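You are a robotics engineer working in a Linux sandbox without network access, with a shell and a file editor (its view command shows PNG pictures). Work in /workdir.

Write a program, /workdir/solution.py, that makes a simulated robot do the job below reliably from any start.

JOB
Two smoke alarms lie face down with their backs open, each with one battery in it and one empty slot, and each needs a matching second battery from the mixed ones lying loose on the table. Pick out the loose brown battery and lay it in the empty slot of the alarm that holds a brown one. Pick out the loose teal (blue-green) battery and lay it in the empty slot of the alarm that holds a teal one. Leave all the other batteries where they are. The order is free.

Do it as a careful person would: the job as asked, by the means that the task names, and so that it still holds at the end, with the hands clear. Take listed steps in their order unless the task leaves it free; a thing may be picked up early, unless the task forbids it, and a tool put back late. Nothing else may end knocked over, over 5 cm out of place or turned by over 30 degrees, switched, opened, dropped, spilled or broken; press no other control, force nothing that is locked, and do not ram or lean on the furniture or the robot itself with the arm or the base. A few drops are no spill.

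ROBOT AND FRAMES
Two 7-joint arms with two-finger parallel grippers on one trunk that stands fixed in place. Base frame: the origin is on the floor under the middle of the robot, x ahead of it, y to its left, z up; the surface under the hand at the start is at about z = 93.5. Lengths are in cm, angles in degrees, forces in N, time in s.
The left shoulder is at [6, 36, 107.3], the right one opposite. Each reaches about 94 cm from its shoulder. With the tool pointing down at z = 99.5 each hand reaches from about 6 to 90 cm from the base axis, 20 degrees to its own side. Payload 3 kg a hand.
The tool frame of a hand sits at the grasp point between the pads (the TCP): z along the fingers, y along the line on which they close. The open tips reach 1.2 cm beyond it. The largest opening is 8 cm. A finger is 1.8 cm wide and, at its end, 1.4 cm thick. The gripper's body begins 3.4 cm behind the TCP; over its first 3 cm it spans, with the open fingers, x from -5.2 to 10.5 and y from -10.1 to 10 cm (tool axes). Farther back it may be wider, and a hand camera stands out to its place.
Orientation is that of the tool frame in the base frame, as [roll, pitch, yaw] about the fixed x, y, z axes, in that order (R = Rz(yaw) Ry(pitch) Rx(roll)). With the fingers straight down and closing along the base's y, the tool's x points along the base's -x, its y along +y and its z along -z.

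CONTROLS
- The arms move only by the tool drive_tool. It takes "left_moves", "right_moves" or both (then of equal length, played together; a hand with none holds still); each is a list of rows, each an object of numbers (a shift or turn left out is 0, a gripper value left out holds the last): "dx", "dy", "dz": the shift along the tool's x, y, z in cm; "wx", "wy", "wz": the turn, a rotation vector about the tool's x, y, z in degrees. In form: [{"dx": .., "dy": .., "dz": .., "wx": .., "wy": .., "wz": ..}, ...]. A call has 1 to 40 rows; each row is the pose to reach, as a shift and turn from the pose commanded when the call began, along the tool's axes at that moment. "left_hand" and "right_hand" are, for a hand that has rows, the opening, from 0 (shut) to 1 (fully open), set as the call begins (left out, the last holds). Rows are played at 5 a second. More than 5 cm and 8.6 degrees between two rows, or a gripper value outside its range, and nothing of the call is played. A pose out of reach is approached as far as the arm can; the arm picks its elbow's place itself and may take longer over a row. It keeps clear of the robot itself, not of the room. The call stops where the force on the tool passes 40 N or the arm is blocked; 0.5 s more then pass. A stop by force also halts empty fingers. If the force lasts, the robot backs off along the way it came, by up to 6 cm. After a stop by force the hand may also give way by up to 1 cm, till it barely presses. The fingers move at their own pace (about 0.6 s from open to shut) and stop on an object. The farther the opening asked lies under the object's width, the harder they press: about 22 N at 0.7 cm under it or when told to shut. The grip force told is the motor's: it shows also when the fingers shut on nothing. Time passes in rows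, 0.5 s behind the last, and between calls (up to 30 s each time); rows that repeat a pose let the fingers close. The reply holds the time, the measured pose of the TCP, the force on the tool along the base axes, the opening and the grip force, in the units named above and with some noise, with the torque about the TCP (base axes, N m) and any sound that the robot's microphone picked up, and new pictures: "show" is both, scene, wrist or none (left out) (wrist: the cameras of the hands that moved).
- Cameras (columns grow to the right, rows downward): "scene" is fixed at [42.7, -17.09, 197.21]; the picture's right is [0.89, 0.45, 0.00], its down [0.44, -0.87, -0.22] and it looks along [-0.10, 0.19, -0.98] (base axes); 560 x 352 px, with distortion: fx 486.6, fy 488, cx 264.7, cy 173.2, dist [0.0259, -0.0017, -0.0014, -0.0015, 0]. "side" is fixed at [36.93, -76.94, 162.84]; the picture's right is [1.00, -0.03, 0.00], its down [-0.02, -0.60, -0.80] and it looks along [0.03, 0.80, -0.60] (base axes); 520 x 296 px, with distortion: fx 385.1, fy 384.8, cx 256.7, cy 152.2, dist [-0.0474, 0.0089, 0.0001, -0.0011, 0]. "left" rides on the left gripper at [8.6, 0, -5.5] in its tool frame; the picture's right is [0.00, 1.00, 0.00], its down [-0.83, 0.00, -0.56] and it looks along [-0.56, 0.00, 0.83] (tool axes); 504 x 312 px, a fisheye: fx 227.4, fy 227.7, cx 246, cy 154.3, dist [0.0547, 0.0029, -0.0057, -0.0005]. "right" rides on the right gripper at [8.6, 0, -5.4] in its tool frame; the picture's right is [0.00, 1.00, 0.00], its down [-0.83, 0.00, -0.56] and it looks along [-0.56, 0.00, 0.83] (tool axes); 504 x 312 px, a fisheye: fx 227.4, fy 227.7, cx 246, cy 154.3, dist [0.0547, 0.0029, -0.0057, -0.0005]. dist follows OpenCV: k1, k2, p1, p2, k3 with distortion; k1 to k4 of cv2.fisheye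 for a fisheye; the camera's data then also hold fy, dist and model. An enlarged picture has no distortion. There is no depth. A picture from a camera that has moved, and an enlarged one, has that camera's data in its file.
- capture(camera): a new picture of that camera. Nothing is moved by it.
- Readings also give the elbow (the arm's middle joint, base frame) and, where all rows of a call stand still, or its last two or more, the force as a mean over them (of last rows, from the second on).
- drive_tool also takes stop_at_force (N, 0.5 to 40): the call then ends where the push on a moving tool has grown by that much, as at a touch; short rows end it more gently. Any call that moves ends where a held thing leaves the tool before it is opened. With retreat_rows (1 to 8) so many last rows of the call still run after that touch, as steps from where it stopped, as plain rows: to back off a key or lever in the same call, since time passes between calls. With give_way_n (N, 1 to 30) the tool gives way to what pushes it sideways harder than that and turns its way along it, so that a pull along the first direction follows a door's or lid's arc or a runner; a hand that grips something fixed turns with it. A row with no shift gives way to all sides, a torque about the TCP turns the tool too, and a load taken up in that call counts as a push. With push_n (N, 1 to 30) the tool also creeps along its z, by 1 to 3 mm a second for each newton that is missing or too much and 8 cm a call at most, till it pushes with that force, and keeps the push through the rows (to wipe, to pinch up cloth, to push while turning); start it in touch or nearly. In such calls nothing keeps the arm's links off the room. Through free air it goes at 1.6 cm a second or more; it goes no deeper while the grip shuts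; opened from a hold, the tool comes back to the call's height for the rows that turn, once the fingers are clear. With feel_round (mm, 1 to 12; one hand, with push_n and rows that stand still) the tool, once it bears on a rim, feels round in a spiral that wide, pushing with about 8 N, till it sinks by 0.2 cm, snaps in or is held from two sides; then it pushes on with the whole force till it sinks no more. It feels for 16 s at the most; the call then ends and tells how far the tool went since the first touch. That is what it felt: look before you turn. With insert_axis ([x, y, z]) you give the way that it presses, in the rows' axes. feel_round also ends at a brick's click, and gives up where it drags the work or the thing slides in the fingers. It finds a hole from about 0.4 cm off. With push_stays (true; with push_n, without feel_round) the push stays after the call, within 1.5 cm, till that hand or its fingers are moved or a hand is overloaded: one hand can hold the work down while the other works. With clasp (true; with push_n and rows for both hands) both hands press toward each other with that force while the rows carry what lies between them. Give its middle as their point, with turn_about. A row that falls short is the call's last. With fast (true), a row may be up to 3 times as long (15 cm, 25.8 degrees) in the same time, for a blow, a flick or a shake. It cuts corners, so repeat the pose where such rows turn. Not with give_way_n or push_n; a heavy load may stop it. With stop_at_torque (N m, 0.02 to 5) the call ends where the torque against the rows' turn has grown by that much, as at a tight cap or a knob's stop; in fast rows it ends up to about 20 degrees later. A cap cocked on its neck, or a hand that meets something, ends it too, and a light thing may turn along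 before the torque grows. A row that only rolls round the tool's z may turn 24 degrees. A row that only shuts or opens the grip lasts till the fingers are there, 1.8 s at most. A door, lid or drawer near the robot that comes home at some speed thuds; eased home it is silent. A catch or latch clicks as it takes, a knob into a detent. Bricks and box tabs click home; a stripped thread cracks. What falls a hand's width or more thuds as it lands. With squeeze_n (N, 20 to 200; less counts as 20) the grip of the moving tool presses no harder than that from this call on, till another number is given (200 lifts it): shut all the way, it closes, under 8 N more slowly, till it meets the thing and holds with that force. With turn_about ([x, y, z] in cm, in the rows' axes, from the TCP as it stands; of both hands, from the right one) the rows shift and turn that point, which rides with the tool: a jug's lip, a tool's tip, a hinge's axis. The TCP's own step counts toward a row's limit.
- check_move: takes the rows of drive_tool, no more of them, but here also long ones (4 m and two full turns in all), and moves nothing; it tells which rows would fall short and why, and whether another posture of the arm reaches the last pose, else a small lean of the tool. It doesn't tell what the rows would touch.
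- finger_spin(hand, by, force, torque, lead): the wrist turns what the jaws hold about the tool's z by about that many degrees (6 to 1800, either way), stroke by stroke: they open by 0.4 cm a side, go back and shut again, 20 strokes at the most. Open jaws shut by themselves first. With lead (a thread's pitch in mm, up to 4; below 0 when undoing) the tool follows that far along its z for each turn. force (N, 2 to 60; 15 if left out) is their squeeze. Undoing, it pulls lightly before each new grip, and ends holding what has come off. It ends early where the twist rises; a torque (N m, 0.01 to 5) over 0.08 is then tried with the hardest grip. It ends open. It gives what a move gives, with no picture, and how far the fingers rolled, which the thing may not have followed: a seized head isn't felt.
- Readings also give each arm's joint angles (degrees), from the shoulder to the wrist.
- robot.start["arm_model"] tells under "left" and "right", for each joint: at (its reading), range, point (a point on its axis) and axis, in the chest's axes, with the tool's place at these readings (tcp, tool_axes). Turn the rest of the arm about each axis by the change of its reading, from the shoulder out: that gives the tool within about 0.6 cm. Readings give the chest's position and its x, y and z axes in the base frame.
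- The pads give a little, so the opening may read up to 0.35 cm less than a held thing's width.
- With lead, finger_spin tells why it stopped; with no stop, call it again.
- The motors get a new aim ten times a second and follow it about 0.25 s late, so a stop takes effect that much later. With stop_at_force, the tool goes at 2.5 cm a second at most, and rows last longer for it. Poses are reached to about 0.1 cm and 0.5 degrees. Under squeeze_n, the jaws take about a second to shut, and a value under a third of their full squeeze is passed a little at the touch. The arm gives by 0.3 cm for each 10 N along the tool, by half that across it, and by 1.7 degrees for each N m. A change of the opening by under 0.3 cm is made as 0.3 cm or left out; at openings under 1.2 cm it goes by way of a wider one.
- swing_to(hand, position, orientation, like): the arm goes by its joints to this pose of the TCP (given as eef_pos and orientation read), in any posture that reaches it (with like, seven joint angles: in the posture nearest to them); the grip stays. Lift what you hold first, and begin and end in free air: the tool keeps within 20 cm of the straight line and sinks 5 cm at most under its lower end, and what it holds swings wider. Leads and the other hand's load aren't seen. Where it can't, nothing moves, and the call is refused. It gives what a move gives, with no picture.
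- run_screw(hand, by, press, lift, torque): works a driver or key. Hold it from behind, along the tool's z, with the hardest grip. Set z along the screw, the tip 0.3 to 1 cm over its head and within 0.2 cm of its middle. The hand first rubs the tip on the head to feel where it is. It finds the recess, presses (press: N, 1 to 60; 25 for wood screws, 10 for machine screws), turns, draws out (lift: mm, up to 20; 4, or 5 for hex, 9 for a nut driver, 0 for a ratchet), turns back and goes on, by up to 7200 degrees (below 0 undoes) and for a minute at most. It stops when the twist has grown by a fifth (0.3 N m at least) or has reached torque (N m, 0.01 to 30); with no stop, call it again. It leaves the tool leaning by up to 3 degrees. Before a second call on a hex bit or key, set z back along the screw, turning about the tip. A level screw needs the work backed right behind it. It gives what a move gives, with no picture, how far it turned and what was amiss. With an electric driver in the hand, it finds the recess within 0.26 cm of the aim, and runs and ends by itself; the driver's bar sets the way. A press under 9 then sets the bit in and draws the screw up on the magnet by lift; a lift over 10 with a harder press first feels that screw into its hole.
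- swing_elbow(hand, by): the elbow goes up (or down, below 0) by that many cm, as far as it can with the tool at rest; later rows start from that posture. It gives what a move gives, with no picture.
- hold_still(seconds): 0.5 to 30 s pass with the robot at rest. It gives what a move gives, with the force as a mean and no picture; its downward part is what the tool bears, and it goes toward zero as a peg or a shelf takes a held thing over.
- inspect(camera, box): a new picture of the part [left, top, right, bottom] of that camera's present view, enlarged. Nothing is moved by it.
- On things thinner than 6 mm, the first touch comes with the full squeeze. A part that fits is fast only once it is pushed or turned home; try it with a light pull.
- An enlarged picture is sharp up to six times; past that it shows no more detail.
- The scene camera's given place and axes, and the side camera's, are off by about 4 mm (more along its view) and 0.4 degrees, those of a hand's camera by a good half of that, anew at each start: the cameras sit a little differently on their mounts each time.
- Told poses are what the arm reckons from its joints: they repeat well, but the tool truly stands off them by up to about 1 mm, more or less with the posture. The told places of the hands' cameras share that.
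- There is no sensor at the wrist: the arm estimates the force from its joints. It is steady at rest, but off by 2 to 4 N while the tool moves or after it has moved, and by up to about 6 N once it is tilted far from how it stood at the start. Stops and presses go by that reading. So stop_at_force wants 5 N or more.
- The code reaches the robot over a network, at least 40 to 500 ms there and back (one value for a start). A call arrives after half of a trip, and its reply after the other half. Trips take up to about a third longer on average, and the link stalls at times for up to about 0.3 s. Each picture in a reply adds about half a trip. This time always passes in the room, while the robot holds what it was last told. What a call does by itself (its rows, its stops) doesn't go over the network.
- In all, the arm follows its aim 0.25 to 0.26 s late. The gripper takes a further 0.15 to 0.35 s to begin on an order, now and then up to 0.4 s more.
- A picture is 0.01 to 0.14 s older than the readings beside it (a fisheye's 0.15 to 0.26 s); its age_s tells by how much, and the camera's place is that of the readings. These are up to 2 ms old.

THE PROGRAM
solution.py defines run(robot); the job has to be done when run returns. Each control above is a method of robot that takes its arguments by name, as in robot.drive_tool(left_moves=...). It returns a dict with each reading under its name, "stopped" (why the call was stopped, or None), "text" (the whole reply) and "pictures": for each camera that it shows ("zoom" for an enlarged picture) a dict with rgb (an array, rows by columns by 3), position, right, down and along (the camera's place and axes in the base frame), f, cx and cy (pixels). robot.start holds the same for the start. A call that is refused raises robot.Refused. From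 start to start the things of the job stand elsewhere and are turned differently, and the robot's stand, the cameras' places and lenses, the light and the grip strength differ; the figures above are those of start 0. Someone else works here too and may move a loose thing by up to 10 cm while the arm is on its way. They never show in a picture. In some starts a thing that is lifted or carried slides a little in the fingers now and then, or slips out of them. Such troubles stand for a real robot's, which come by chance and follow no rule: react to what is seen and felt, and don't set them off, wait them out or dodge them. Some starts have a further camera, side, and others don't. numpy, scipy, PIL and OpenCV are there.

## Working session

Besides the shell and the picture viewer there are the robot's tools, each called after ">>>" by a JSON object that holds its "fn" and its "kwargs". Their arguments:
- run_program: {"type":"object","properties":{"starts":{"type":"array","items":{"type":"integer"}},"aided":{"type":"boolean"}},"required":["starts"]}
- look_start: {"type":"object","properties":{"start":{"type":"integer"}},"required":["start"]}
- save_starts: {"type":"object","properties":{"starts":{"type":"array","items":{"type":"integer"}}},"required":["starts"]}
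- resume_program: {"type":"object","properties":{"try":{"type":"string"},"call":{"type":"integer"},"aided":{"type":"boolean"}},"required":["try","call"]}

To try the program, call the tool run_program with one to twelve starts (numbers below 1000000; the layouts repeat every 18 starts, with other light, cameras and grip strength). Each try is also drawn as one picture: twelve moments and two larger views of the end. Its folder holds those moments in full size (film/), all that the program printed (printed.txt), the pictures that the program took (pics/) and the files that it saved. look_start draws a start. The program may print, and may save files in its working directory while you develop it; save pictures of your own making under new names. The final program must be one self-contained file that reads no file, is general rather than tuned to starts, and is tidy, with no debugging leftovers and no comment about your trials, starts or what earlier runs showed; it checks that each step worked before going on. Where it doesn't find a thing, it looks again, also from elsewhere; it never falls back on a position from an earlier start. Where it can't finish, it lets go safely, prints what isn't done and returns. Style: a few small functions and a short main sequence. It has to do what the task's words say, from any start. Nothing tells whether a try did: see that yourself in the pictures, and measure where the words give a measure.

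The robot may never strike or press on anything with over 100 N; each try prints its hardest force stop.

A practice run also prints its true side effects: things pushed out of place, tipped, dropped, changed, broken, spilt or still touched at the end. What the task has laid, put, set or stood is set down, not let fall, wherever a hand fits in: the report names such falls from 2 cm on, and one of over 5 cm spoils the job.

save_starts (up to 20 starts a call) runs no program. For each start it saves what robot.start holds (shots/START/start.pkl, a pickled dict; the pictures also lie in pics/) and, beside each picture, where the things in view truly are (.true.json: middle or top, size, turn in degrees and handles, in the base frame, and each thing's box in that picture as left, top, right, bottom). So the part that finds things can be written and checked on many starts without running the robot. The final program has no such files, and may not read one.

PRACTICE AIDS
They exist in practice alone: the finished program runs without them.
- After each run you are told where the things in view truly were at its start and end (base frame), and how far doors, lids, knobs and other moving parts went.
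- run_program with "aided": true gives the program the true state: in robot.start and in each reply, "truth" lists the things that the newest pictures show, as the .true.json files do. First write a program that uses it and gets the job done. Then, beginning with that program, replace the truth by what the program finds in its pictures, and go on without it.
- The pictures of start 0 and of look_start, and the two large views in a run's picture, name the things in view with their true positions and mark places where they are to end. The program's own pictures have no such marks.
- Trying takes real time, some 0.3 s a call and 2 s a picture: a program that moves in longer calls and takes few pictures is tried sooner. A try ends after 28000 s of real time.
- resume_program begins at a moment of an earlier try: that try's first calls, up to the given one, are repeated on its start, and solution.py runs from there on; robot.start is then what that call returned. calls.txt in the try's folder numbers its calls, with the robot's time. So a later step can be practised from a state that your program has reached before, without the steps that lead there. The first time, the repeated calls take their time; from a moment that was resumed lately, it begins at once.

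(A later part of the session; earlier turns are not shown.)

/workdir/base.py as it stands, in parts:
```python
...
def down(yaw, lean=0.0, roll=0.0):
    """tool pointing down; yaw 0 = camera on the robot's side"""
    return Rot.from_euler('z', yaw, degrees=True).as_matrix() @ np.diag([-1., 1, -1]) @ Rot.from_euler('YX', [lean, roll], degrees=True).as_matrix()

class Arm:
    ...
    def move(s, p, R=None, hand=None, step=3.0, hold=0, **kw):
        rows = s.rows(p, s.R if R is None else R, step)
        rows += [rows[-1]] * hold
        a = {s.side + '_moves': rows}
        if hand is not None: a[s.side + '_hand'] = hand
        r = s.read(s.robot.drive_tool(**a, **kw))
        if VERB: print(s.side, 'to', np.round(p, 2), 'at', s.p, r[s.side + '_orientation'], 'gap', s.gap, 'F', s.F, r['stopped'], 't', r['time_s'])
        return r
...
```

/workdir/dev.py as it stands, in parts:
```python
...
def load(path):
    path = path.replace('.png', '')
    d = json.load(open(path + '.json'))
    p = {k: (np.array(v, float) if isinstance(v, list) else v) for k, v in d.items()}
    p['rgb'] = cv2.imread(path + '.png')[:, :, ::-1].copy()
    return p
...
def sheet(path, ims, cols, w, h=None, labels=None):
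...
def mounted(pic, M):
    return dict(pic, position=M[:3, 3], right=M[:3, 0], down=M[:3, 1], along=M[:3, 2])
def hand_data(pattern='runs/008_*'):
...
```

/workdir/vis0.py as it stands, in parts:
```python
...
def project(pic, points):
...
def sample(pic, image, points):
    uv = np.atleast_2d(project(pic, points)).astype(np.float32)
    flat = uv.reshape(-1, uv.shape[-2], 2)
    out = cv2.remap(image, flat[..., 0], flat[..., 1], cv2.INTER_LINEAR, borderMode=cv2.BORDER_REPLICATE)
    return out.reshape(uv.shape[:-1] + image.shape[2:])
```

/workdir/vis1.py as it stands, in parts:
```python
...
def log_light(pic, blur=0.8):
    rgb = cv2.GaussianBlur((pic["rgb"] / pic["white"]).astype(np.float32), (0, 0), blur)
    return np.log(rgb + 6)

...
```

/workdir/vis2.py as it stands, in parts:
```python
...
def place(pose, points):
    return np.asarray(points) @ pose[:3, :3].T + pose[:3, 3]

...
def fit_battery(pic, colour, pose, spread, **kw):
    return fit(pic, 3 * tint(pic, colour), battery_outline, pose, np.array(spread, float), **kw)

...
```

```bash
cd /workdir && cat t7.py mm.py rep.py && ls runs runs/008* | head -80 && nproc
```

```text
from dev import *; from vis2 import *
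np.set_printoptions(suppress=True, linewidth=200, precision=2, floatmode='fixed', sign=' ')
D = hand_data(); MOUNT = pickle.load(open('mount.pkl', 'rb')); CAL = {}
for e in D:
    k = e['start'], e['side']
    if e['tag'] == 'fingers':
        M, sc = calibrate(e['pic'], e['gap'])
        # error of a point 12 cm ahead of the camera, in tool axes
        err = place(M, [0, 0, 12]) - place(MOUNT[k], [0, 0, 12])
        print(k, M[:3, 3] - NOM[:3, 3], '%.2f' % sc, 'err', err)
        if sc > CAL.get(k, (0, 0))[1]: CAL[k] = M, sc
pickle.dump(CAL, open('cal.pkl', 'wb'))
def hp(P): return np.array([np.degrees(np.arctan2(P[1, 0], P[0, 0])), -np.degrees(np.arcsin(P[2, 0]))])
rng = np.random.default_rng(1)
for kind in ('alarm', 'loose', 'pre', 'held', 'laid', 'seated'):
    print(kind)
    for e in D:
        if e['tag'].split()[0] != kind or (e['start'] == 8 and kind != 'alarm' and 'six' in e['tag']): continue
        num = e['tag'].split()[1]; colour = {'four': 'brown', 'six': 'teal'}[num]
        pic = mounted(e['pic'], e['tool'] @ CAL[e['start'], e['side']][0])
        b = e['T'][f'alarm {num} outer battery']
        if kind == 'alarm':
            t = e['T'][f"number {num} smoke alarm"]; true = at(*np.round(t['centre'][:2]), DECK)
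            F = search_alarm(pic, colour, true[:3, 3], 6, 0.15)
            pose, sc = fit_alarm(pic, at(*F[0][1][:2], DECK, yaw=F[0][2]))
            print('  ', e['start'], colour, 'search %.2f' % F[0][0], F[0][1] - true[:3, 3], F[0][2], 'fit %.2f' % sc, pose[:3, 3] - true[:3, 3], hp(pose)[0].round(1))
            continue
        if kind in ('loose', 'pre'):
            F = search_battery(pic, colour, np.r_[b['centre'][:2], 94.5], 6, 0.15)
            if not F: print('  ', e['start'], 'none'); continue
            h = F[0][2] + 180 * (abs((F[0][2] - b['yaw'] + 180) % 360 - 180) > 90)
            g = at(*F[0][1][:2], TABLE + RADIUS, yaw=h) @ at(0.65); sp = (0.4, 0.2, 0.1, 0, 0, 5)
        elif kind == 'held':
            g = at(*(np.array(b['centre']) + rng.normal(0, .2, 3) * [1, 0, 1]), yaw=b['yaw'], pitch=20 + rng.normal(0, 3)); sp = (0.4, 0.05, 0.25, 0, 6, 1); F = [[0]]
        else:
            t = e['T'][f"number {num} smoke alarm"]
            g = at(*t['centre'][:2], DECK, yaw=t['yaw'] + 90) @ at(0.1, 2.9, -0.45); sp = (0.2, 0.15, 0.4, 0, 12, 3); F = [[0]]
        pose, sc = fit_battery(pic, colour, g, sp)
        d = pose[:3, 3] - b['centre']; a = np.radians(b['yaw'])
        print('  ', e['start'], colour, 'search %.2f' % F[0][0], 'fit %.2f' % sc, np.array([d[0]*np.cos(a)+d[1]*np.sin(a), -d[0]*np.sin(a)+d[1]*np.cos(a), d[2]]), 'dyaw %.1f pitch %.1f' % ((hp(pose)[0] - b['yaw'] + 180) % 360 - 180, hp(pose)[1]), b['tilt'])
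import sys,cv2,numpy as np
# mm.py out cols cellw files...
out,cols,w=sys.argv[1],int(sys.argv[2]),int(sys.argv[3])
ims=[]
for f in sys.argv[4:]:
    im=cv2.imread(f); im=cv2.resize(im,(w,int(im.shape[0]*w/im.shape[1])),interpolation=cv2.INTER_CUBIC if im.shape[1]<w else cv2.INTER_AREA)
    cv2.putText(im,f.replace('runs/','').replace('pics/','').replace('.png',''),(3,14),0,0.45,(0,255,255),1)
    ims.append(im)
rows=[]
for i in range(0,len(ims),cols):
    r=ims[i:i+cols]; h=max(a.shape[0] for a in r)
    R=np.zeros((h,w*cols,3),np.uint8)
    for k,a in enumerate(r): R[:a.shape[0],k*w:(k+1)*w]=a
    rows.append(R)
cv2.imwrite(out,np.vstack(rows))
import sys,glob,re
for d in sorted(glob.glob(f'runs/{sys.argv[1]}_*'),key=lambda s:int(s.split('start')[1])):
    print('==',d); print(open(d+'/printed.txt').read().rstrip())
runs:
002_start0
003_start0
004_start0
005_start0
005_start1
006_start2
006_start3
006_start4
007_start2
007_start3
007_start4
008_start12
008_start14
008_start15
008_start17
008_start5
008_start8

runs/008_start12:
calls.txt
data.pkl
film
film.png
pics
printed.txt
solution.py

runs/008_start14:
calls.txt
data.pkl
film
film.png
pics
printed.txt
solution.py

runs/008_start15:
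calls.txt
data.pkl
film
film.png
pics
printed.txt
solution.py

runs/008_start17:
calls.txt
data.pkl
film
film.png
pics
printed.txt
solution.py

runs/008_start5:
calls.txt
data.pkl
film
film.png
pics
printed.txt
solution.py

runs/008_start8:
calls.txt
data.pkl
film
film.png
pics
printed.txt
solution.py
2
```

```bash
cd /workdir && cat > t8.py <<'E'
from dev import *
D=hand_data()
for tag in ['held','laid','seated']:
    L=[e for e in D if e['tag'].startswith(tag)][:12]
    sheet(f'v/{tag}.png',[e['pic']['rgb'] for e in L],4,380,380,[f"{e['start']} {e['tag']}" for e in L])
E
python t8.py
```

```text
(no output)
```

View /workdir/v/held.png

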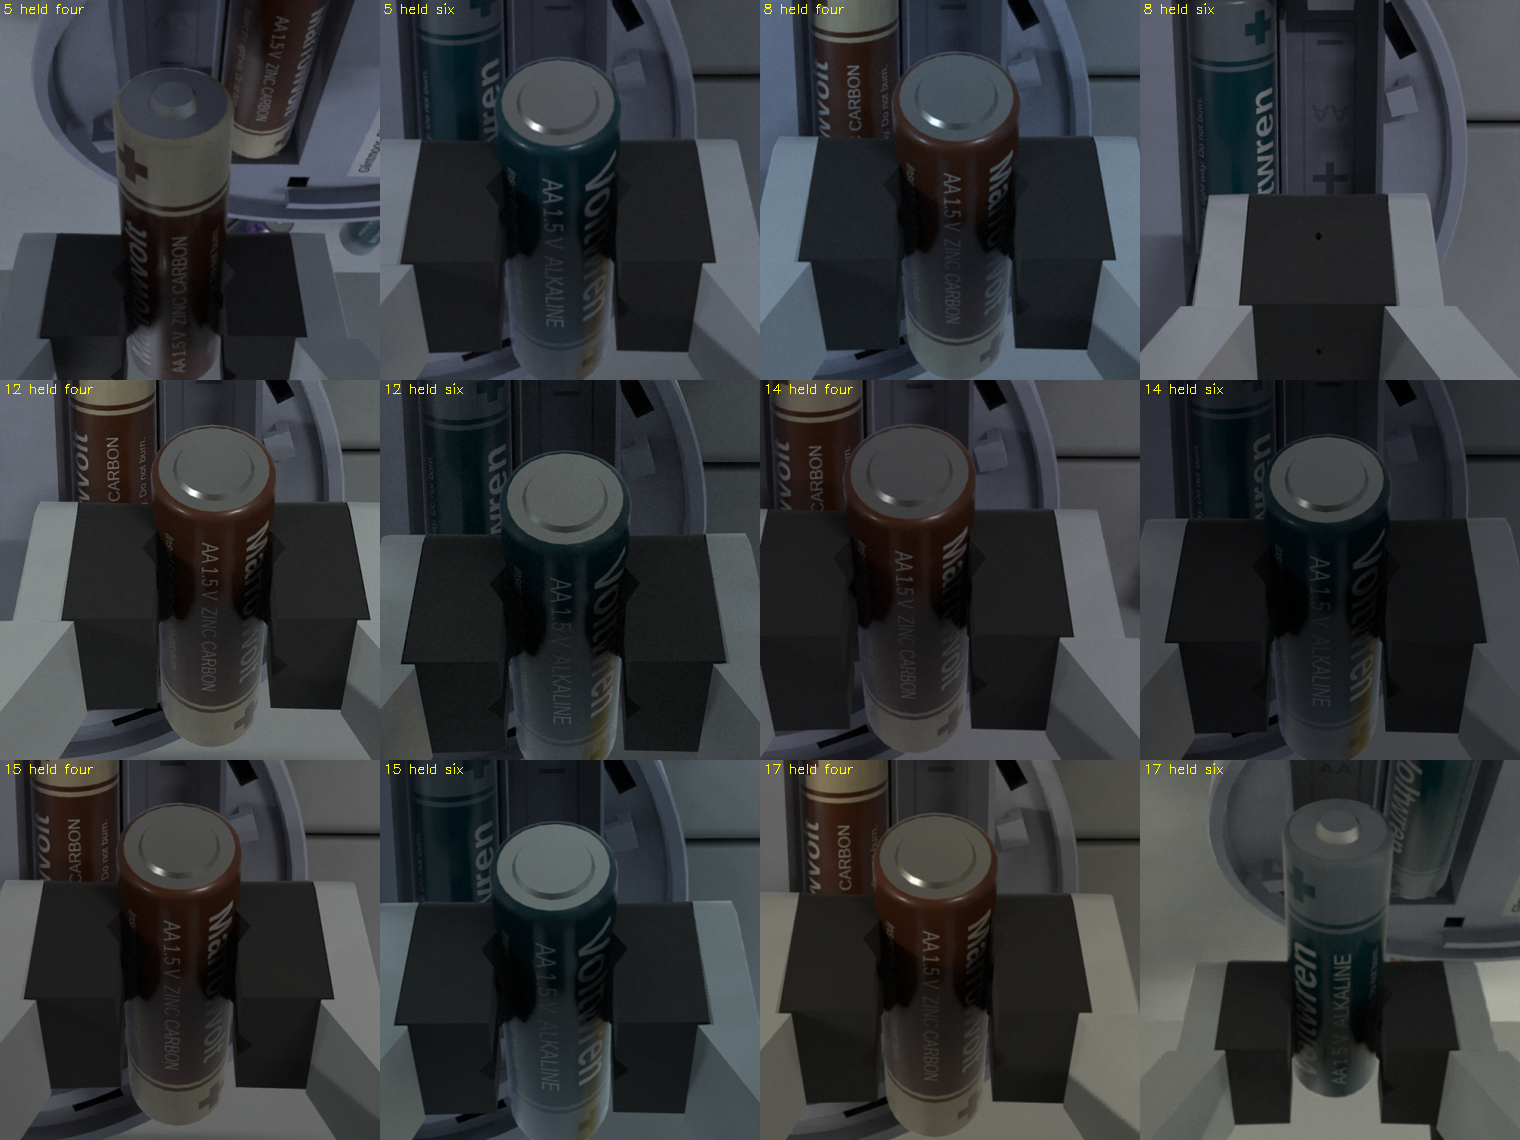

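View /workdir/v/laid.png

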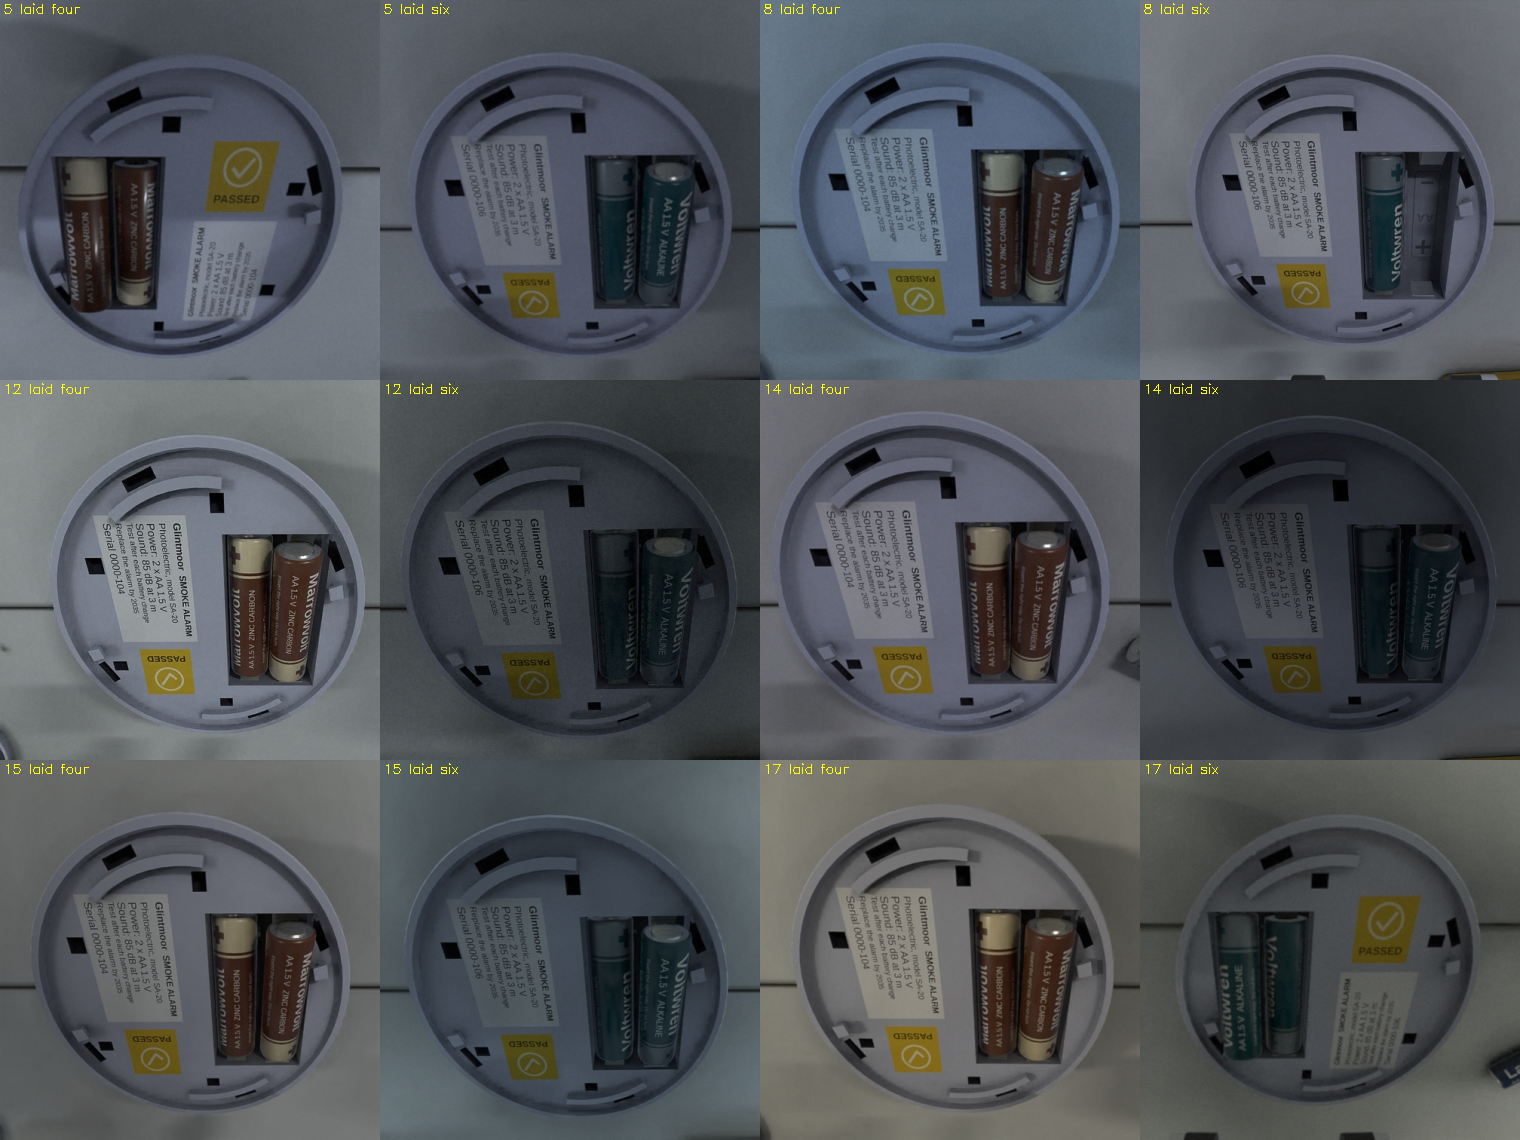

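View /workdir/v/seated.png

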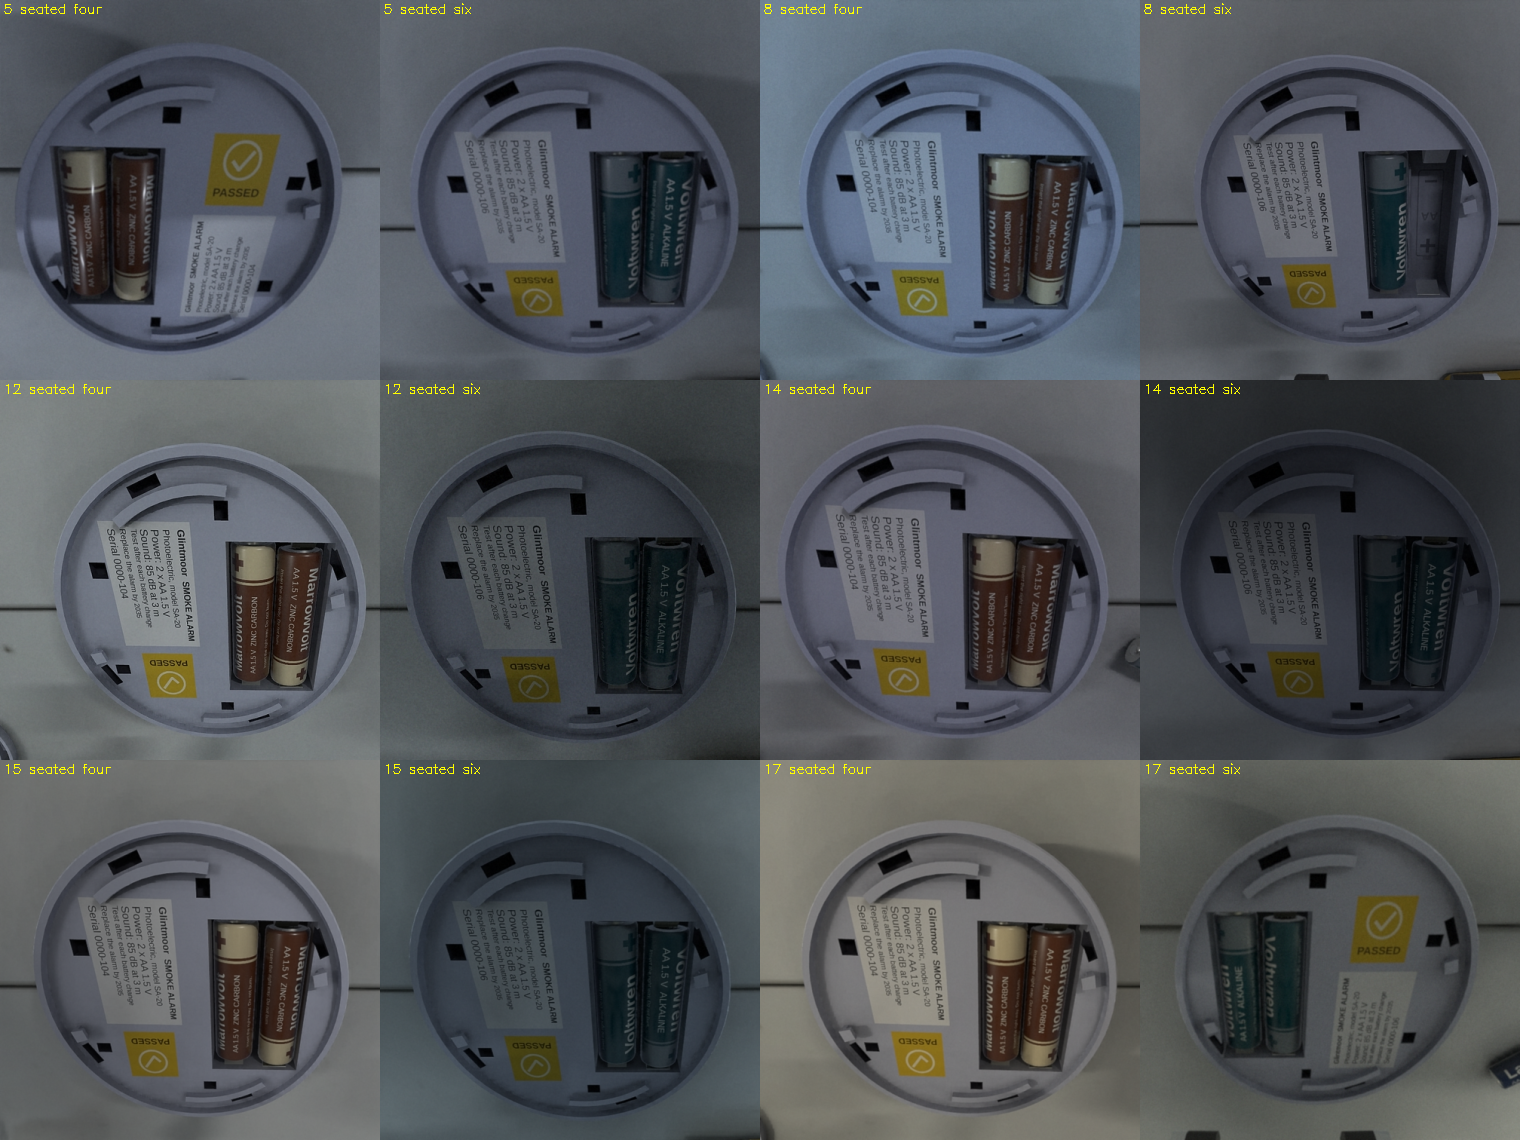

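```bash
cd /workdir && cat > exp3.py <<'E'
def row(A, p, R):
    d = A.R.T @ (np.array(p) - A.p); w = Rot.from_matrix(A.R.T @ R).as_rotvec(degrees=True)
    return dict(zip(('dx', 'dy', 'dz', 'wx', 'wy', 'wz'), map(float, np.r_[d, w])))
def run(robot):
    arms = {s: Arm(robot, s) for s in ('left', 'right')}
    home = {'left': [40, 50, 122], 'right': [40, -50, 122]}
    for s in arms: arms[s].move(home[s], down(0))
    out = {}
    for s, A in arms.items():
        for x in (20, 27, 35, 45, 55, 65, 75):
            for y in (-45, -35, -25, -15, 0, 15, 25, 35, 45):
                r = robot.check_move(**{s + '_moves': [row(A, [x, y, 103], down(0)), row(A, [x, y, 95.1], down(0))]})
                out[s, x, y] = {k: v for k, v in r.items() if k != 'pictures'}
    pickle.dump(out, open('reach.pkl', 'wb'))
    print(robot.start['arm_model']['left'])
E
cat base.py exp3.py > solution.py; python - <<'E'
import sys; sys.path.insert(0,'/workdir')
from dev import *
import numpy as np
np.set_printoptions(suppress=True,precision=2)
for e in hand_data():
    k,*n=e['tag'].split()
    if k in('laid','seated'):
        t=e['T'][f'number {n[0]} smoke alarm']; b=e['T'][f'alarm {n[0]} outer battery']
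        a=np.radians(t['yaw']+90); d=np.array(b['centre'])-t['centre']
        print(e['start'],e['tag'],np.array([d[0]*np.cos(a)+d[1]*np.sin(a),-d[0]*np.sin(a)+d[1]*np.cos(a),b['centre'][2]]),round(b['yaw']-t['yaw']-90,1),b['tilt'])
E
```

```text
5 laid four [ 0.1  2.9 97.5] 1.0 12
5 seated four [ 0.15  2.9  97.  ] 0.0 5
5 laid six [ 0.1  2.9 97.5] 0.0 12
5 seated six [ 0.1  2.9 97. ] 0.0 0
8 laid four [ 0.1  2.9 97.5] 0.0 12
8 seated four [ 0.1   2.91 97.  ] 0.0 1
8 laid six [-18.1  15.4  94.2] 9.0 0
8 seated six [-17.83  15.61  94.2 ] 8.0 0
12 laid four [ 0.1  2.8 97.5] 1.0 13
12 seated four [ 0.05  2.8  97.  ] 0.0 8
12 laid six [ 0.15  2.9  97.5 ] 0.0 12
12 seated six [ 0.2  2.9 97. ] 0.0 1
14 laid four [ 0.1  2.8 97.5] -1.0 12
14 seated four [ 0.15  2.81 97.  ] 0.0 0
14 laid six [ 0.1  3.  97.5] 0.0 12
14 seated six [ 0.15  3.   97.  ] 0.0 7
15 laid four [ 0.1  3.  97.5] 0.0 12
15 seated four [ 0.05  3.   97.  ] 0.0 0
15 laid six [ 0.15  3.   97.5 ] -1.0 12
15 seated six [ 0.1  2.9 97. ] -1.0 0
17 laid four [ 0.1  2.8 97.5] 0.0 12
17 seated four [ 0.1   2.81 97.  ] 0.0 3
17 laid six [ 0.1  2.9 97.5] 1.0 12
17 seated six [ 0.1  3.  97. ] 0.0 0
```

>>> {"fn": "run_program", "kwargs": {"starts": [8], "aided": true}}

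```text
start 8: the program ran to its end; ended at 36 s after 128 calls; force stops 0; side effects: none; picture: runs/009_start8/film.png
truly, at the start (base frame, cm): alarm four outer battery middle [45.4, -25.5, 94.2], turned 149.0 degrees; alarm four outer battery slot top [45.1, -12.1, 96.3], turned -90.0 degrees; alarm six outer battery middle [26.9, 25.4, 94.2], turned 9.0 degrees; alarm six outer battery slot top [45.1, 12.9, 96.3], turned -90.0 degrees; alarm six inner battery middle [44.9, 11.3, 97.0], turned -180.0 degrees; number six smoke alarm middle [45.0, 10.0, 95.8], turned -90.0 degrees; load button middle [57.4, 20.4, 95.8], slid to -0.0 (shut 0.0, open 0.2); alarm four inner battery middle [44.9, -13.7, 97.0], turned -180.0 degrees; number four smoke alarm middle [45.0, -15.0, 95.8], turned -90.0 degrees; battery tester middle [60.0, 22.0, 95.4], turned -86.0 degrees; alarm back plate middle [55.0, -33.0, 93.8], turned -90.0 degrees; rechargeable battery middle [28.0, 10.0, 94.2], turned 30.0 degrees; spent battery middle [40.0, -2.5, 94.2], turned -50.0 degrees; number five smoke alarm middle [72.0, -36.6, 96.0], turned -78.0 degrees; new battery middle [28.0, -15.0, 94.2], turned -20.0 degrees; alarm back plate middle [70.0, 5.0, 93.8], turned -90.0 degrees
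truly, at the end (base frame, cm): alarm four outer battery middle [45.4, -25.5, 94.2], turned 149.0 degrees; alarm four outer battery slot top [45.1, -12.1, 96.3], turned -90.0 degrees; alarm six outer battery middle [26.9, 25.4, 94.2], turned 9.0 degrees; alarm six outer battery slot top [45.1, 12.9, 96.3], turned -90.0 degrees; pen middle [53.0, 47.0, 94.0], turned -78.0 degrees; empty battery carton middle [60.5, 53.5, 95.0], turned -76.0 degrees; test record pad middle [54.0, 65.0, 93.8], turned -87.0 degrees; new battery box front clip middle [63.1, -61.0, 97.9], turned to -0.0 degrees (shut 0.0, open 95.0); alarm back plate middle [55.0, -33.0, 93.8], turned -90.0 degrees; new battery box left clip middle [68.3, -52.1, 97.9], turned to -0.0 degrees (shut 0.0, open 95.0); new battery box lid middle [68.7, -60.8, 98.7], turned -87.0 degrees; new battery middle [67.1, -56.4, 94.5], turned 3.0 degrees; new battery middle [67.5, -54.9, 94.5], turned 3.0 degrees; new battery middle [67.1, -57.9, 94.5], turned -177.0 degrees; new battery middle [67.2, -59.4, 94.5], turned 3.0 degrees; rechargeable battery middle [69.0, 51.0, 94.2], turned -11.0 degrees
truly, parts that move: load button slides from 0 (shut) to 2 (open) mm: -0 at the start, -0 to -0 on the way, -0 at the end; new battery box front clip turns from 0 (shut) to 95 (open) degrees: -0 at the start, -0 to -0 on the way, -0 at the end; new battery box left clip turns from 0 (shut) to 95 (open) degrees: -0 at the start, -0 to -0 on the way, -0 at the end
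{'at': [10.37, -19.34, 8.61, 107.38, 2.82, 91.84, 18.61], 'range': [[-164.0, 164.0], [-99.0, 99.0], [-164.0, 164.0], [6.0, 174.0], [-164.0, 164.0], [-33.0, 179.0], [-209.0, 119.0]], 'point': [[6.0, 36.0, 0.0], [6.0, 36.0, 0.0], [-4.29, 37.88, 29.82], [3.06, 35.28, 32.52], [39.07, 22.74, 41.93], [39.07, 22.74, 41.93], [47.39, 19.94, 31.21]], 'axis': [[0.0, 0.0, -1.0], [0.1801, 0.9837, 0.0], [0.3257, -0.0596, -0.9436], [0.317, 0.9471, 0.0496], [-0.9474, 0.3186, -0.0305], [0.3188, 0.9478, 0.0005], [0.0013, -0.0009, 1.0]], 'slides': [False, False, False, False, False, False, False], 'tcp': [47.38, 19.95, 21.21], 'tool_axes': [[-1.0, -0.0004, 0.0013], [-0.0004, 1.0, 0.0009], [-0.0013, 0.0009, -1.0]]}
```

```bash
cd /workdir && python - <<'E'
import pickle,collections
o=pickle.load(open('runs/009_start8/reach.pkl','rb'))
print(o['left',45,15]); print(o['left',27,25]['text']); print(o['left',75,-45]['text']); print(o['left',20,-25]['text'])
ok=o['left',45,15]['text']
for s in('left','right'):
    print(s)
    for x in (20, 27, 35, 45, 55, 65, 75):
        print(x,' '.join('.' if 'short' not in o[s,x,y]['text'] else 'X' for y in (-45, -35, -25, -15, 0, 15, 25, 35, 45)))
E
```

```text
{'stopped': None, 'text': 'every row is in reach', 'every row is in reach': '', 'truth': [{'name': 'alarm four outer battery', 'centre': [45.4, -25.5, 94.2], 'size': [5.0, 1.4, 1.4], 'yaw': 149.0, 'tilt': 0, 'foot_top_z': [93.5, 94.9]}, {'name': 'alarm four outer battery slot', 'top': [45.1, -12.1, 96.3], 'size': [1.6, 5.4], 'yaw': -90.0}, {'name': 'alarm six outer battery', 'centre': [26.9, 25.4, 94.2], 'size': [5.0, 1.4, 1.4], 'yaw': 9.0, 'tilt': 0, 'foot_top_z': [93.5, 94.9]}, {'name': 'alarm six outer battery slot', 'top': [45.1, 12.9, 96.3], 'size': [1.6, 5.4], 'yaw': -90.0}, {'name': 'pen',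 'centre': [53.0, 47.0, 94.0], 'size': [14.2, 1.2, 1.0], 'yaw': -78.0, 'tilt': 0, 'foot_top_z': [93.5, 94.5]}, {'name': 'empty battery carton', 'centre': [60.5, 53.5, 95.0], 'size': [7.4, 5.3, 3.0], 'yaw': -76.0, 'tilt': 0, 'foot_top_z': [93.5, 96.5]}, {'name': 'test record pad', 'centre': [54.0, 65.0, 93.8], 'size': [10.5, 7.4, 0.6], 'yaw': -87.0, 'tilt': 0, 'foot_top_z': [93.5, 94.1]}, {'name': 'new battery box front clip', 'centre': [63.1, -61.0, 97.9], 'handles': [[62.8, -61.0, 97.1]], 'moves': 'turns', 'axis': [-0.05, 1.0, 0.0], 'pivot': [63.1, -61.0, 98.9], 'now': -0.0, 'shut_open': [0.0, 95.0]}, {'name': 'alarm back plate', 'centre': [55.0, -33.0, 93.8], 'size': [9.1, 5.4, 0.5], 'yaw': -90.0, 'tilt': 0, 'foot_top_z': [93.5, 94.0]}, {'name': 'new battery box left clip', 'centre': [68.3, -52.1, 97.9], 'handles': [[68.3, -51.9, 97.1]], 'moves': 'turns', 'axis': [1.0, 0.05, 0.0], 'pivot': [68.3, -52.1, 98.9], 'now': -0.0, 'shut_open': [0.0, 95.0]}, {'name': 'new battery box lid', 'centre': [68.7, -60.8, 98.7], 'size': [17.1, 11.1, 0.8], 'yaw': -87.0, 'tilt': 0, 'foot_top_z': [98.3, 99.1]}, {'name': 'new battery', 'centre': [67.1, -56.4, 94.5], 'size': [5.0, 1.4, 1.4], 'yaw': 3.0, 'tilt': 68, 'foot_top_z': [93.5, 95.4]}, {'name': 'new battery', 'centre': [67.5, -54.9, 94.5], 'size': [5.0, 1.4, 1.4], 'yaw': 3.0, 'tilt': 90, 'foot_top_z': [93.7, 95.2]}, {'name': 'new battery', 'centre': [67.1, -57.9, 94.5], 'size': [5.0, 1.4, 1.4], 'yaw': -177.0, 'tilt': 158, 'foot_top_z': [93.5, 95.4]}, {'name': 'new battery', 'centre': [67.2, -59.4, 94.5], 'size': [5.0, 1.4, 1.4], 'yaw': 3.0, 'tilt': 135, 'foot_top_z': [93.5, 95.4]}, {'name': 'rechargeable battery', 'centre': [69.0, 51.0, 94.2], 'size': [5.0, 1.4, 1.4], 'yaw': -11.0, 'tilt': 135, 'foot_top_z': [93.2, 95.2]}]}
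every row is in reach
left hand would fall short: row 1, 2 (row 1: the arm is stretched; short by 32.7 cm and 0.0 degrees; no clear posture reaches the last pose from here)
left hand would fall short: row 1, 2 (row 1: the arm would meet the other arm; short by 3.3 cm and 0.0 degrees; another posture of the arm reaches the last pose)
left
20 X X X . . . X X X
27 X . . . . . . X X
35 X . . . . . . . .
45 X X . . . . . . .
55 X X . . . . . . .
65 X X X . . . . . .
75 X X X X . . . . .
right
20 X X X . . . X X X
27 X X . . . . . . X
35 . . . . . . . . X
45 . . . . . . . X X
55 . . . . . . . X X
65 . . . . . . X X X
75 . . . . . X X X X
```

```bash
cd /workdir && cat > t9.py <<'E'
from dev import *; from vis2 import *
np.set_printoptions(suppress=True, linewidth=200, precision=2, floatmode='fixed', sign=' ')
D = hand_data(); CAL = pickle.load(open('cal.pkl','rb'))
def band_cues(pic, colour, pose):
    light = log_light(pic)
    eye = place(np.linalg.inv(pose), pic['position'])
    facing = np.arctan2(eye[2], eye[1]); limb = np.arccos(RADIUS / np.hypot(eye[1], eye[2]))
    def pts(angles, us, r): return np.array([[u, r*np.cos(facing+a), r*np.sin(facing+a)] for a in angles for u in us])
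    us = np.linspace(1.4, 2.3, 10)
    on = sample(pic, light, place(pose, pts(np.linspace(-.9,.9,7), us, RADIUS))).mean(0)
    off = sample(pic, light, place(pose, pts([-limb, limb], us, 1.3))).mean(0)
    d = on - off; ch = (d[0]-d[1]) + 1j*(d[1]-d[2])
    e = np.abs(sample(pic, light, place(pose, pts([-limb, limb], us, RADIUS-.08))) - sample(pic, light, place(pose, pts([-limb, limb], us, RADIUS+.08)))).mean()
    tex = sample(pic, light, place(pose, pts(np.linspace(-1.1,1.1,15), us, RADIUS)))[:,1].std()
    return np.array([(ch*np.exp(-1j*np.radians(HUES[colour]))).real, abs(ch), e, tex, d[1]])
for kind in ('loose','pre'):
  for e in D:
    if e['tag'].split()[0] != kind or (e['start'] == 8 and 'six' in e['tag']): continue
    num = e['tag'].split()[1]; colour = {'four': 'brown', 'six': 'teal'}[num]
    pic = mounted(e['pic'], e['tool'] @ CAL[e['start'], e['side']][0])
    b = e['T'][f'alarm {num} outer battery']
    out=[]
    for f in (0,180):
        g = at(*b['centre'][:2], TABLE+RADIUS, yaw=b['yaw']) @ at(-.65) @ at(yaw=f) @ at(.65)
        pose, sc = fit_battery(pic, colour, g, (0.4, 0.2, 0.1, 0, 0, 5))
        out.append((round(sc,2), band_cues(pic, colour, pose)))
    print(kind, e['start'], colour, *out[0], '|', *out[1])
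E
python t9.py
```

```text
loose 5 brown 0.84 [ 0.17  0.21  0.33  0.32  0.12] | 0.84 [-0.00  0.00  0.03  0.07 -0.06]
loose 5 teal 0.85 [ 0.10  0.10  0.23  0.17 -0.31] | 0.8 [ 0.00  0.00  0.02  0.18 -0.25]
loose 8 brown 0.84 [ 0.16  0.19  0.15  0.27  0.08] | 0.8 [-0.01  0.01  0.07  0.12 -0.25]
loose 12 brown 0.91 [ 0.17  0.20  0.24  0.26 -0.05] | 0.86 [-0.07  0.11  0.06  0.34  0.10]
loose 12 teal 0.88 [ 0.08  0.09  0.11  0.13 -0.15] | 0.84 [ 0.00  0.01  0.03  0.10 -0.11]
loose 14 brown 0.92 [ 0.16  0.19  0.23  0.31  0.03] | 0.88 [-0.00  0.00  0.02  0.24 -0.18]
loose 14 teal 0.91 [ 0.10  0.10  0.15  0.18 -0.04] | 0.86 [-0.00  0.00  0.02  0.11 -0.18]
loose 15 brown 0.89 [ 0.16  0.19  0.17  0.29 -0.03] | 0.85 [-0.00  0.01  0.03  0.21 -0.40]
loose 15 teal 0.87 [ 0.10  0.10  0.21  0.11 -0.34] | 0.79 [-0.00  0.00  0.02  0.11 -0.12]
loose 17 brown 0.92 [ 0.15  0.19  0.74  0.25  0.84] | 0.88 [-0.00  0.00  0.02  0.12 -0.12]
loose 17 teal 0.77 [ 0.09  0.09  0.19  0.12 -0.13] | 0.68 [ 0.00  0.00  0.02  0.03 -0.01]
pre 5 brown 0.55 [ 0.18  0.22  0.40  0.35  0.10] | 0.62 [-0.00  0.00  0.08  0.05 -0.11]
pre 5 teal 0.67 [ 0.07  0.07  0.28  0.14 -0.35] | 0.46 [ 0.02  0.02  0.11  0.18 -0.46]
pre 8 brown 0.66 [ 0.11  0.14  0.17  0.16  0.01] | 0.46 [ 0.00  0.01  0.10  0.17 -0.32]
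pre 12 brown 0.72 [ 0.11  0.14  0.24  0.21 -0.12] | 0.5 [ 0.02  0.02  0.04  0.71 -0.71]
pre 12 teal 0.71 [ 0.05  0.06  0.25  0.12 -0.19] | 0.53 [ 0.01  0.02  0.08  0.19 -0.19]
pre 14 brown 0.76 [ 0.14  0.17  0.19  0.24 -0.04] | 0.56 [ 0.01  0.01  0.09  0.22 -0.36]
pre 14 teal 0.73 [ 0.07  0.07  0.13  0.13 -0.15] | 0.54 [ 0.01  0.01  0.08  0.21 -0.28]
pre 15 brown 0.78 [ 0.14  0.17  0.19  0.21 -0.11] | 0.55 [ 0.01  0.01  0.06  0.16 -0.50]
pre 15 teal 0.78 [ 0.06  0.06  0.18  0.11 -0.14] | 0.56 [ 0.00  0.02  0.04  0.16 -0.05]
pre 17 brown 0.82 [ 0.11  0.15  0.67  0.23  1.03] | 0.64 [ 0.02  0.02  0.04  0.22 -0.21]
pre 17 teal 0.52 [ 0.08  0.08  0.31  0.15 -0.38] | 0.49 [ 0.00  0.00  0.11  0.03 -0.02]
```

```bash
cd /workdir && cat > t10.py <<'E'
from dev import *; from vis2 import *
np.set_printoptions(suppress=True, linewidth=200, precision=2, floatmode='fixed', sign=' ')
D = hand_data(); CAL = pickle.load(open('cal.pkl','rb'))
def hp(P): return np.array([np.degrees(np.arctan2(P[1, 0], P[0, 0])), -np.degrees(np.arcsin(P[2, 0]))])
rng = np.random.default_rng(1)
import sys
RD=float(sys.argv[1])
def near_end(eye):
    axis = np.array([1.0,0,0])
    if eye[0] < 0:
        a = np.linspace(0, 2*np.pi, 36, endpoint=False); ring = np.c_[0*a, np.cos(a), np.sin(a)]
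        return RD*ring - 2.5*axis, -ring
    a = np.linspace(-1.15,1.15,24) + np.pi/2; ring = np.c_[0*a, np.cos(a), np.sin(a)]
    return RADIUS*ring + BAND*axis, np.tile(axis,(24,1))
ims=[]
for e in D:
    if e['tag'].split()[0] != 'held' or (e['start'] == 8 and 'six' in e['tag']): continue
    num = e['tag'].split()[1]; colour = {'four': 'brown', 'six': 'teal'}[num]
    pic = mounted(e['pic'], e['tool'] @ CAL[e['start'], e['side']][0])
    b = e['T'][f'alarm {num} outer battery']
    g = at(*(np.array(b['centre']) + rng.normal(0, .2, 3) * [1, 0, 1]), yaw=b['yaw'], pitch=20 + rng.normal(0, 3))
    img = -log_light(pic).min(2)/0.4
    pose, sc = fit(pic, img, near_end, g, np.array((0.4, 0.05, 0.25, 0, 6, 1.)), blurs=np.geomspace(0.25,0.03,18))
    print(e['start'], colour, '%.2f'%sc, pose[:3,3]-b['centre'], hp(pose), b['tilt'])
    im = pic['rgb'].copy(); P,_ = near_end(place(np.linalg.inv(pose), pic['position']))
    for u,v in project(pic, place(pose,P)): cv2.circle(im,(int(round(u)),int(round(v))),1,(0,255,0),-1)
    ims.append(im)
sheet('v/heldfit.png', ims, 6, 260, 260)
E
python t10.py 0.6
```

```text
5 brown 0.83 [-0.70  0.01 -0.00] [  0.98  28.63] 20
5 teal 0.81 [-0.14 -0.02  0.11] [-0.68 20.50] 19
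8 brown 0.59 [-0.16  0.02 -0.45] [  0.67  31.30] 20
12 brown 0.61 [-0.03  0.00 -0.02] [  0.85  21.30] 20
12 teal 0.96 [-0.12  0.02  0.02] [-0.32 24.20] 20
14 brown 0.62 [-0.14 -0.03  0.21] [-0.30 22.41] 22
14 teal 0.97 [-0.14 -0.04 -0.06] [  0.66  22.70] 20
15 brown 0.62 [-0.12 -0.06  0.35] [  1.04  21.09] 20
15 teal 0.96 [-0.08 -0.01  0.14] [  0.28  22.86] 20
17 brown 0.69 [-0.14 -0.02  0.16] [  0.54  20.21] 20
17 teal 0.68 [-1.07 -0.01 -0.21] [-0.30 28.73] 20
```

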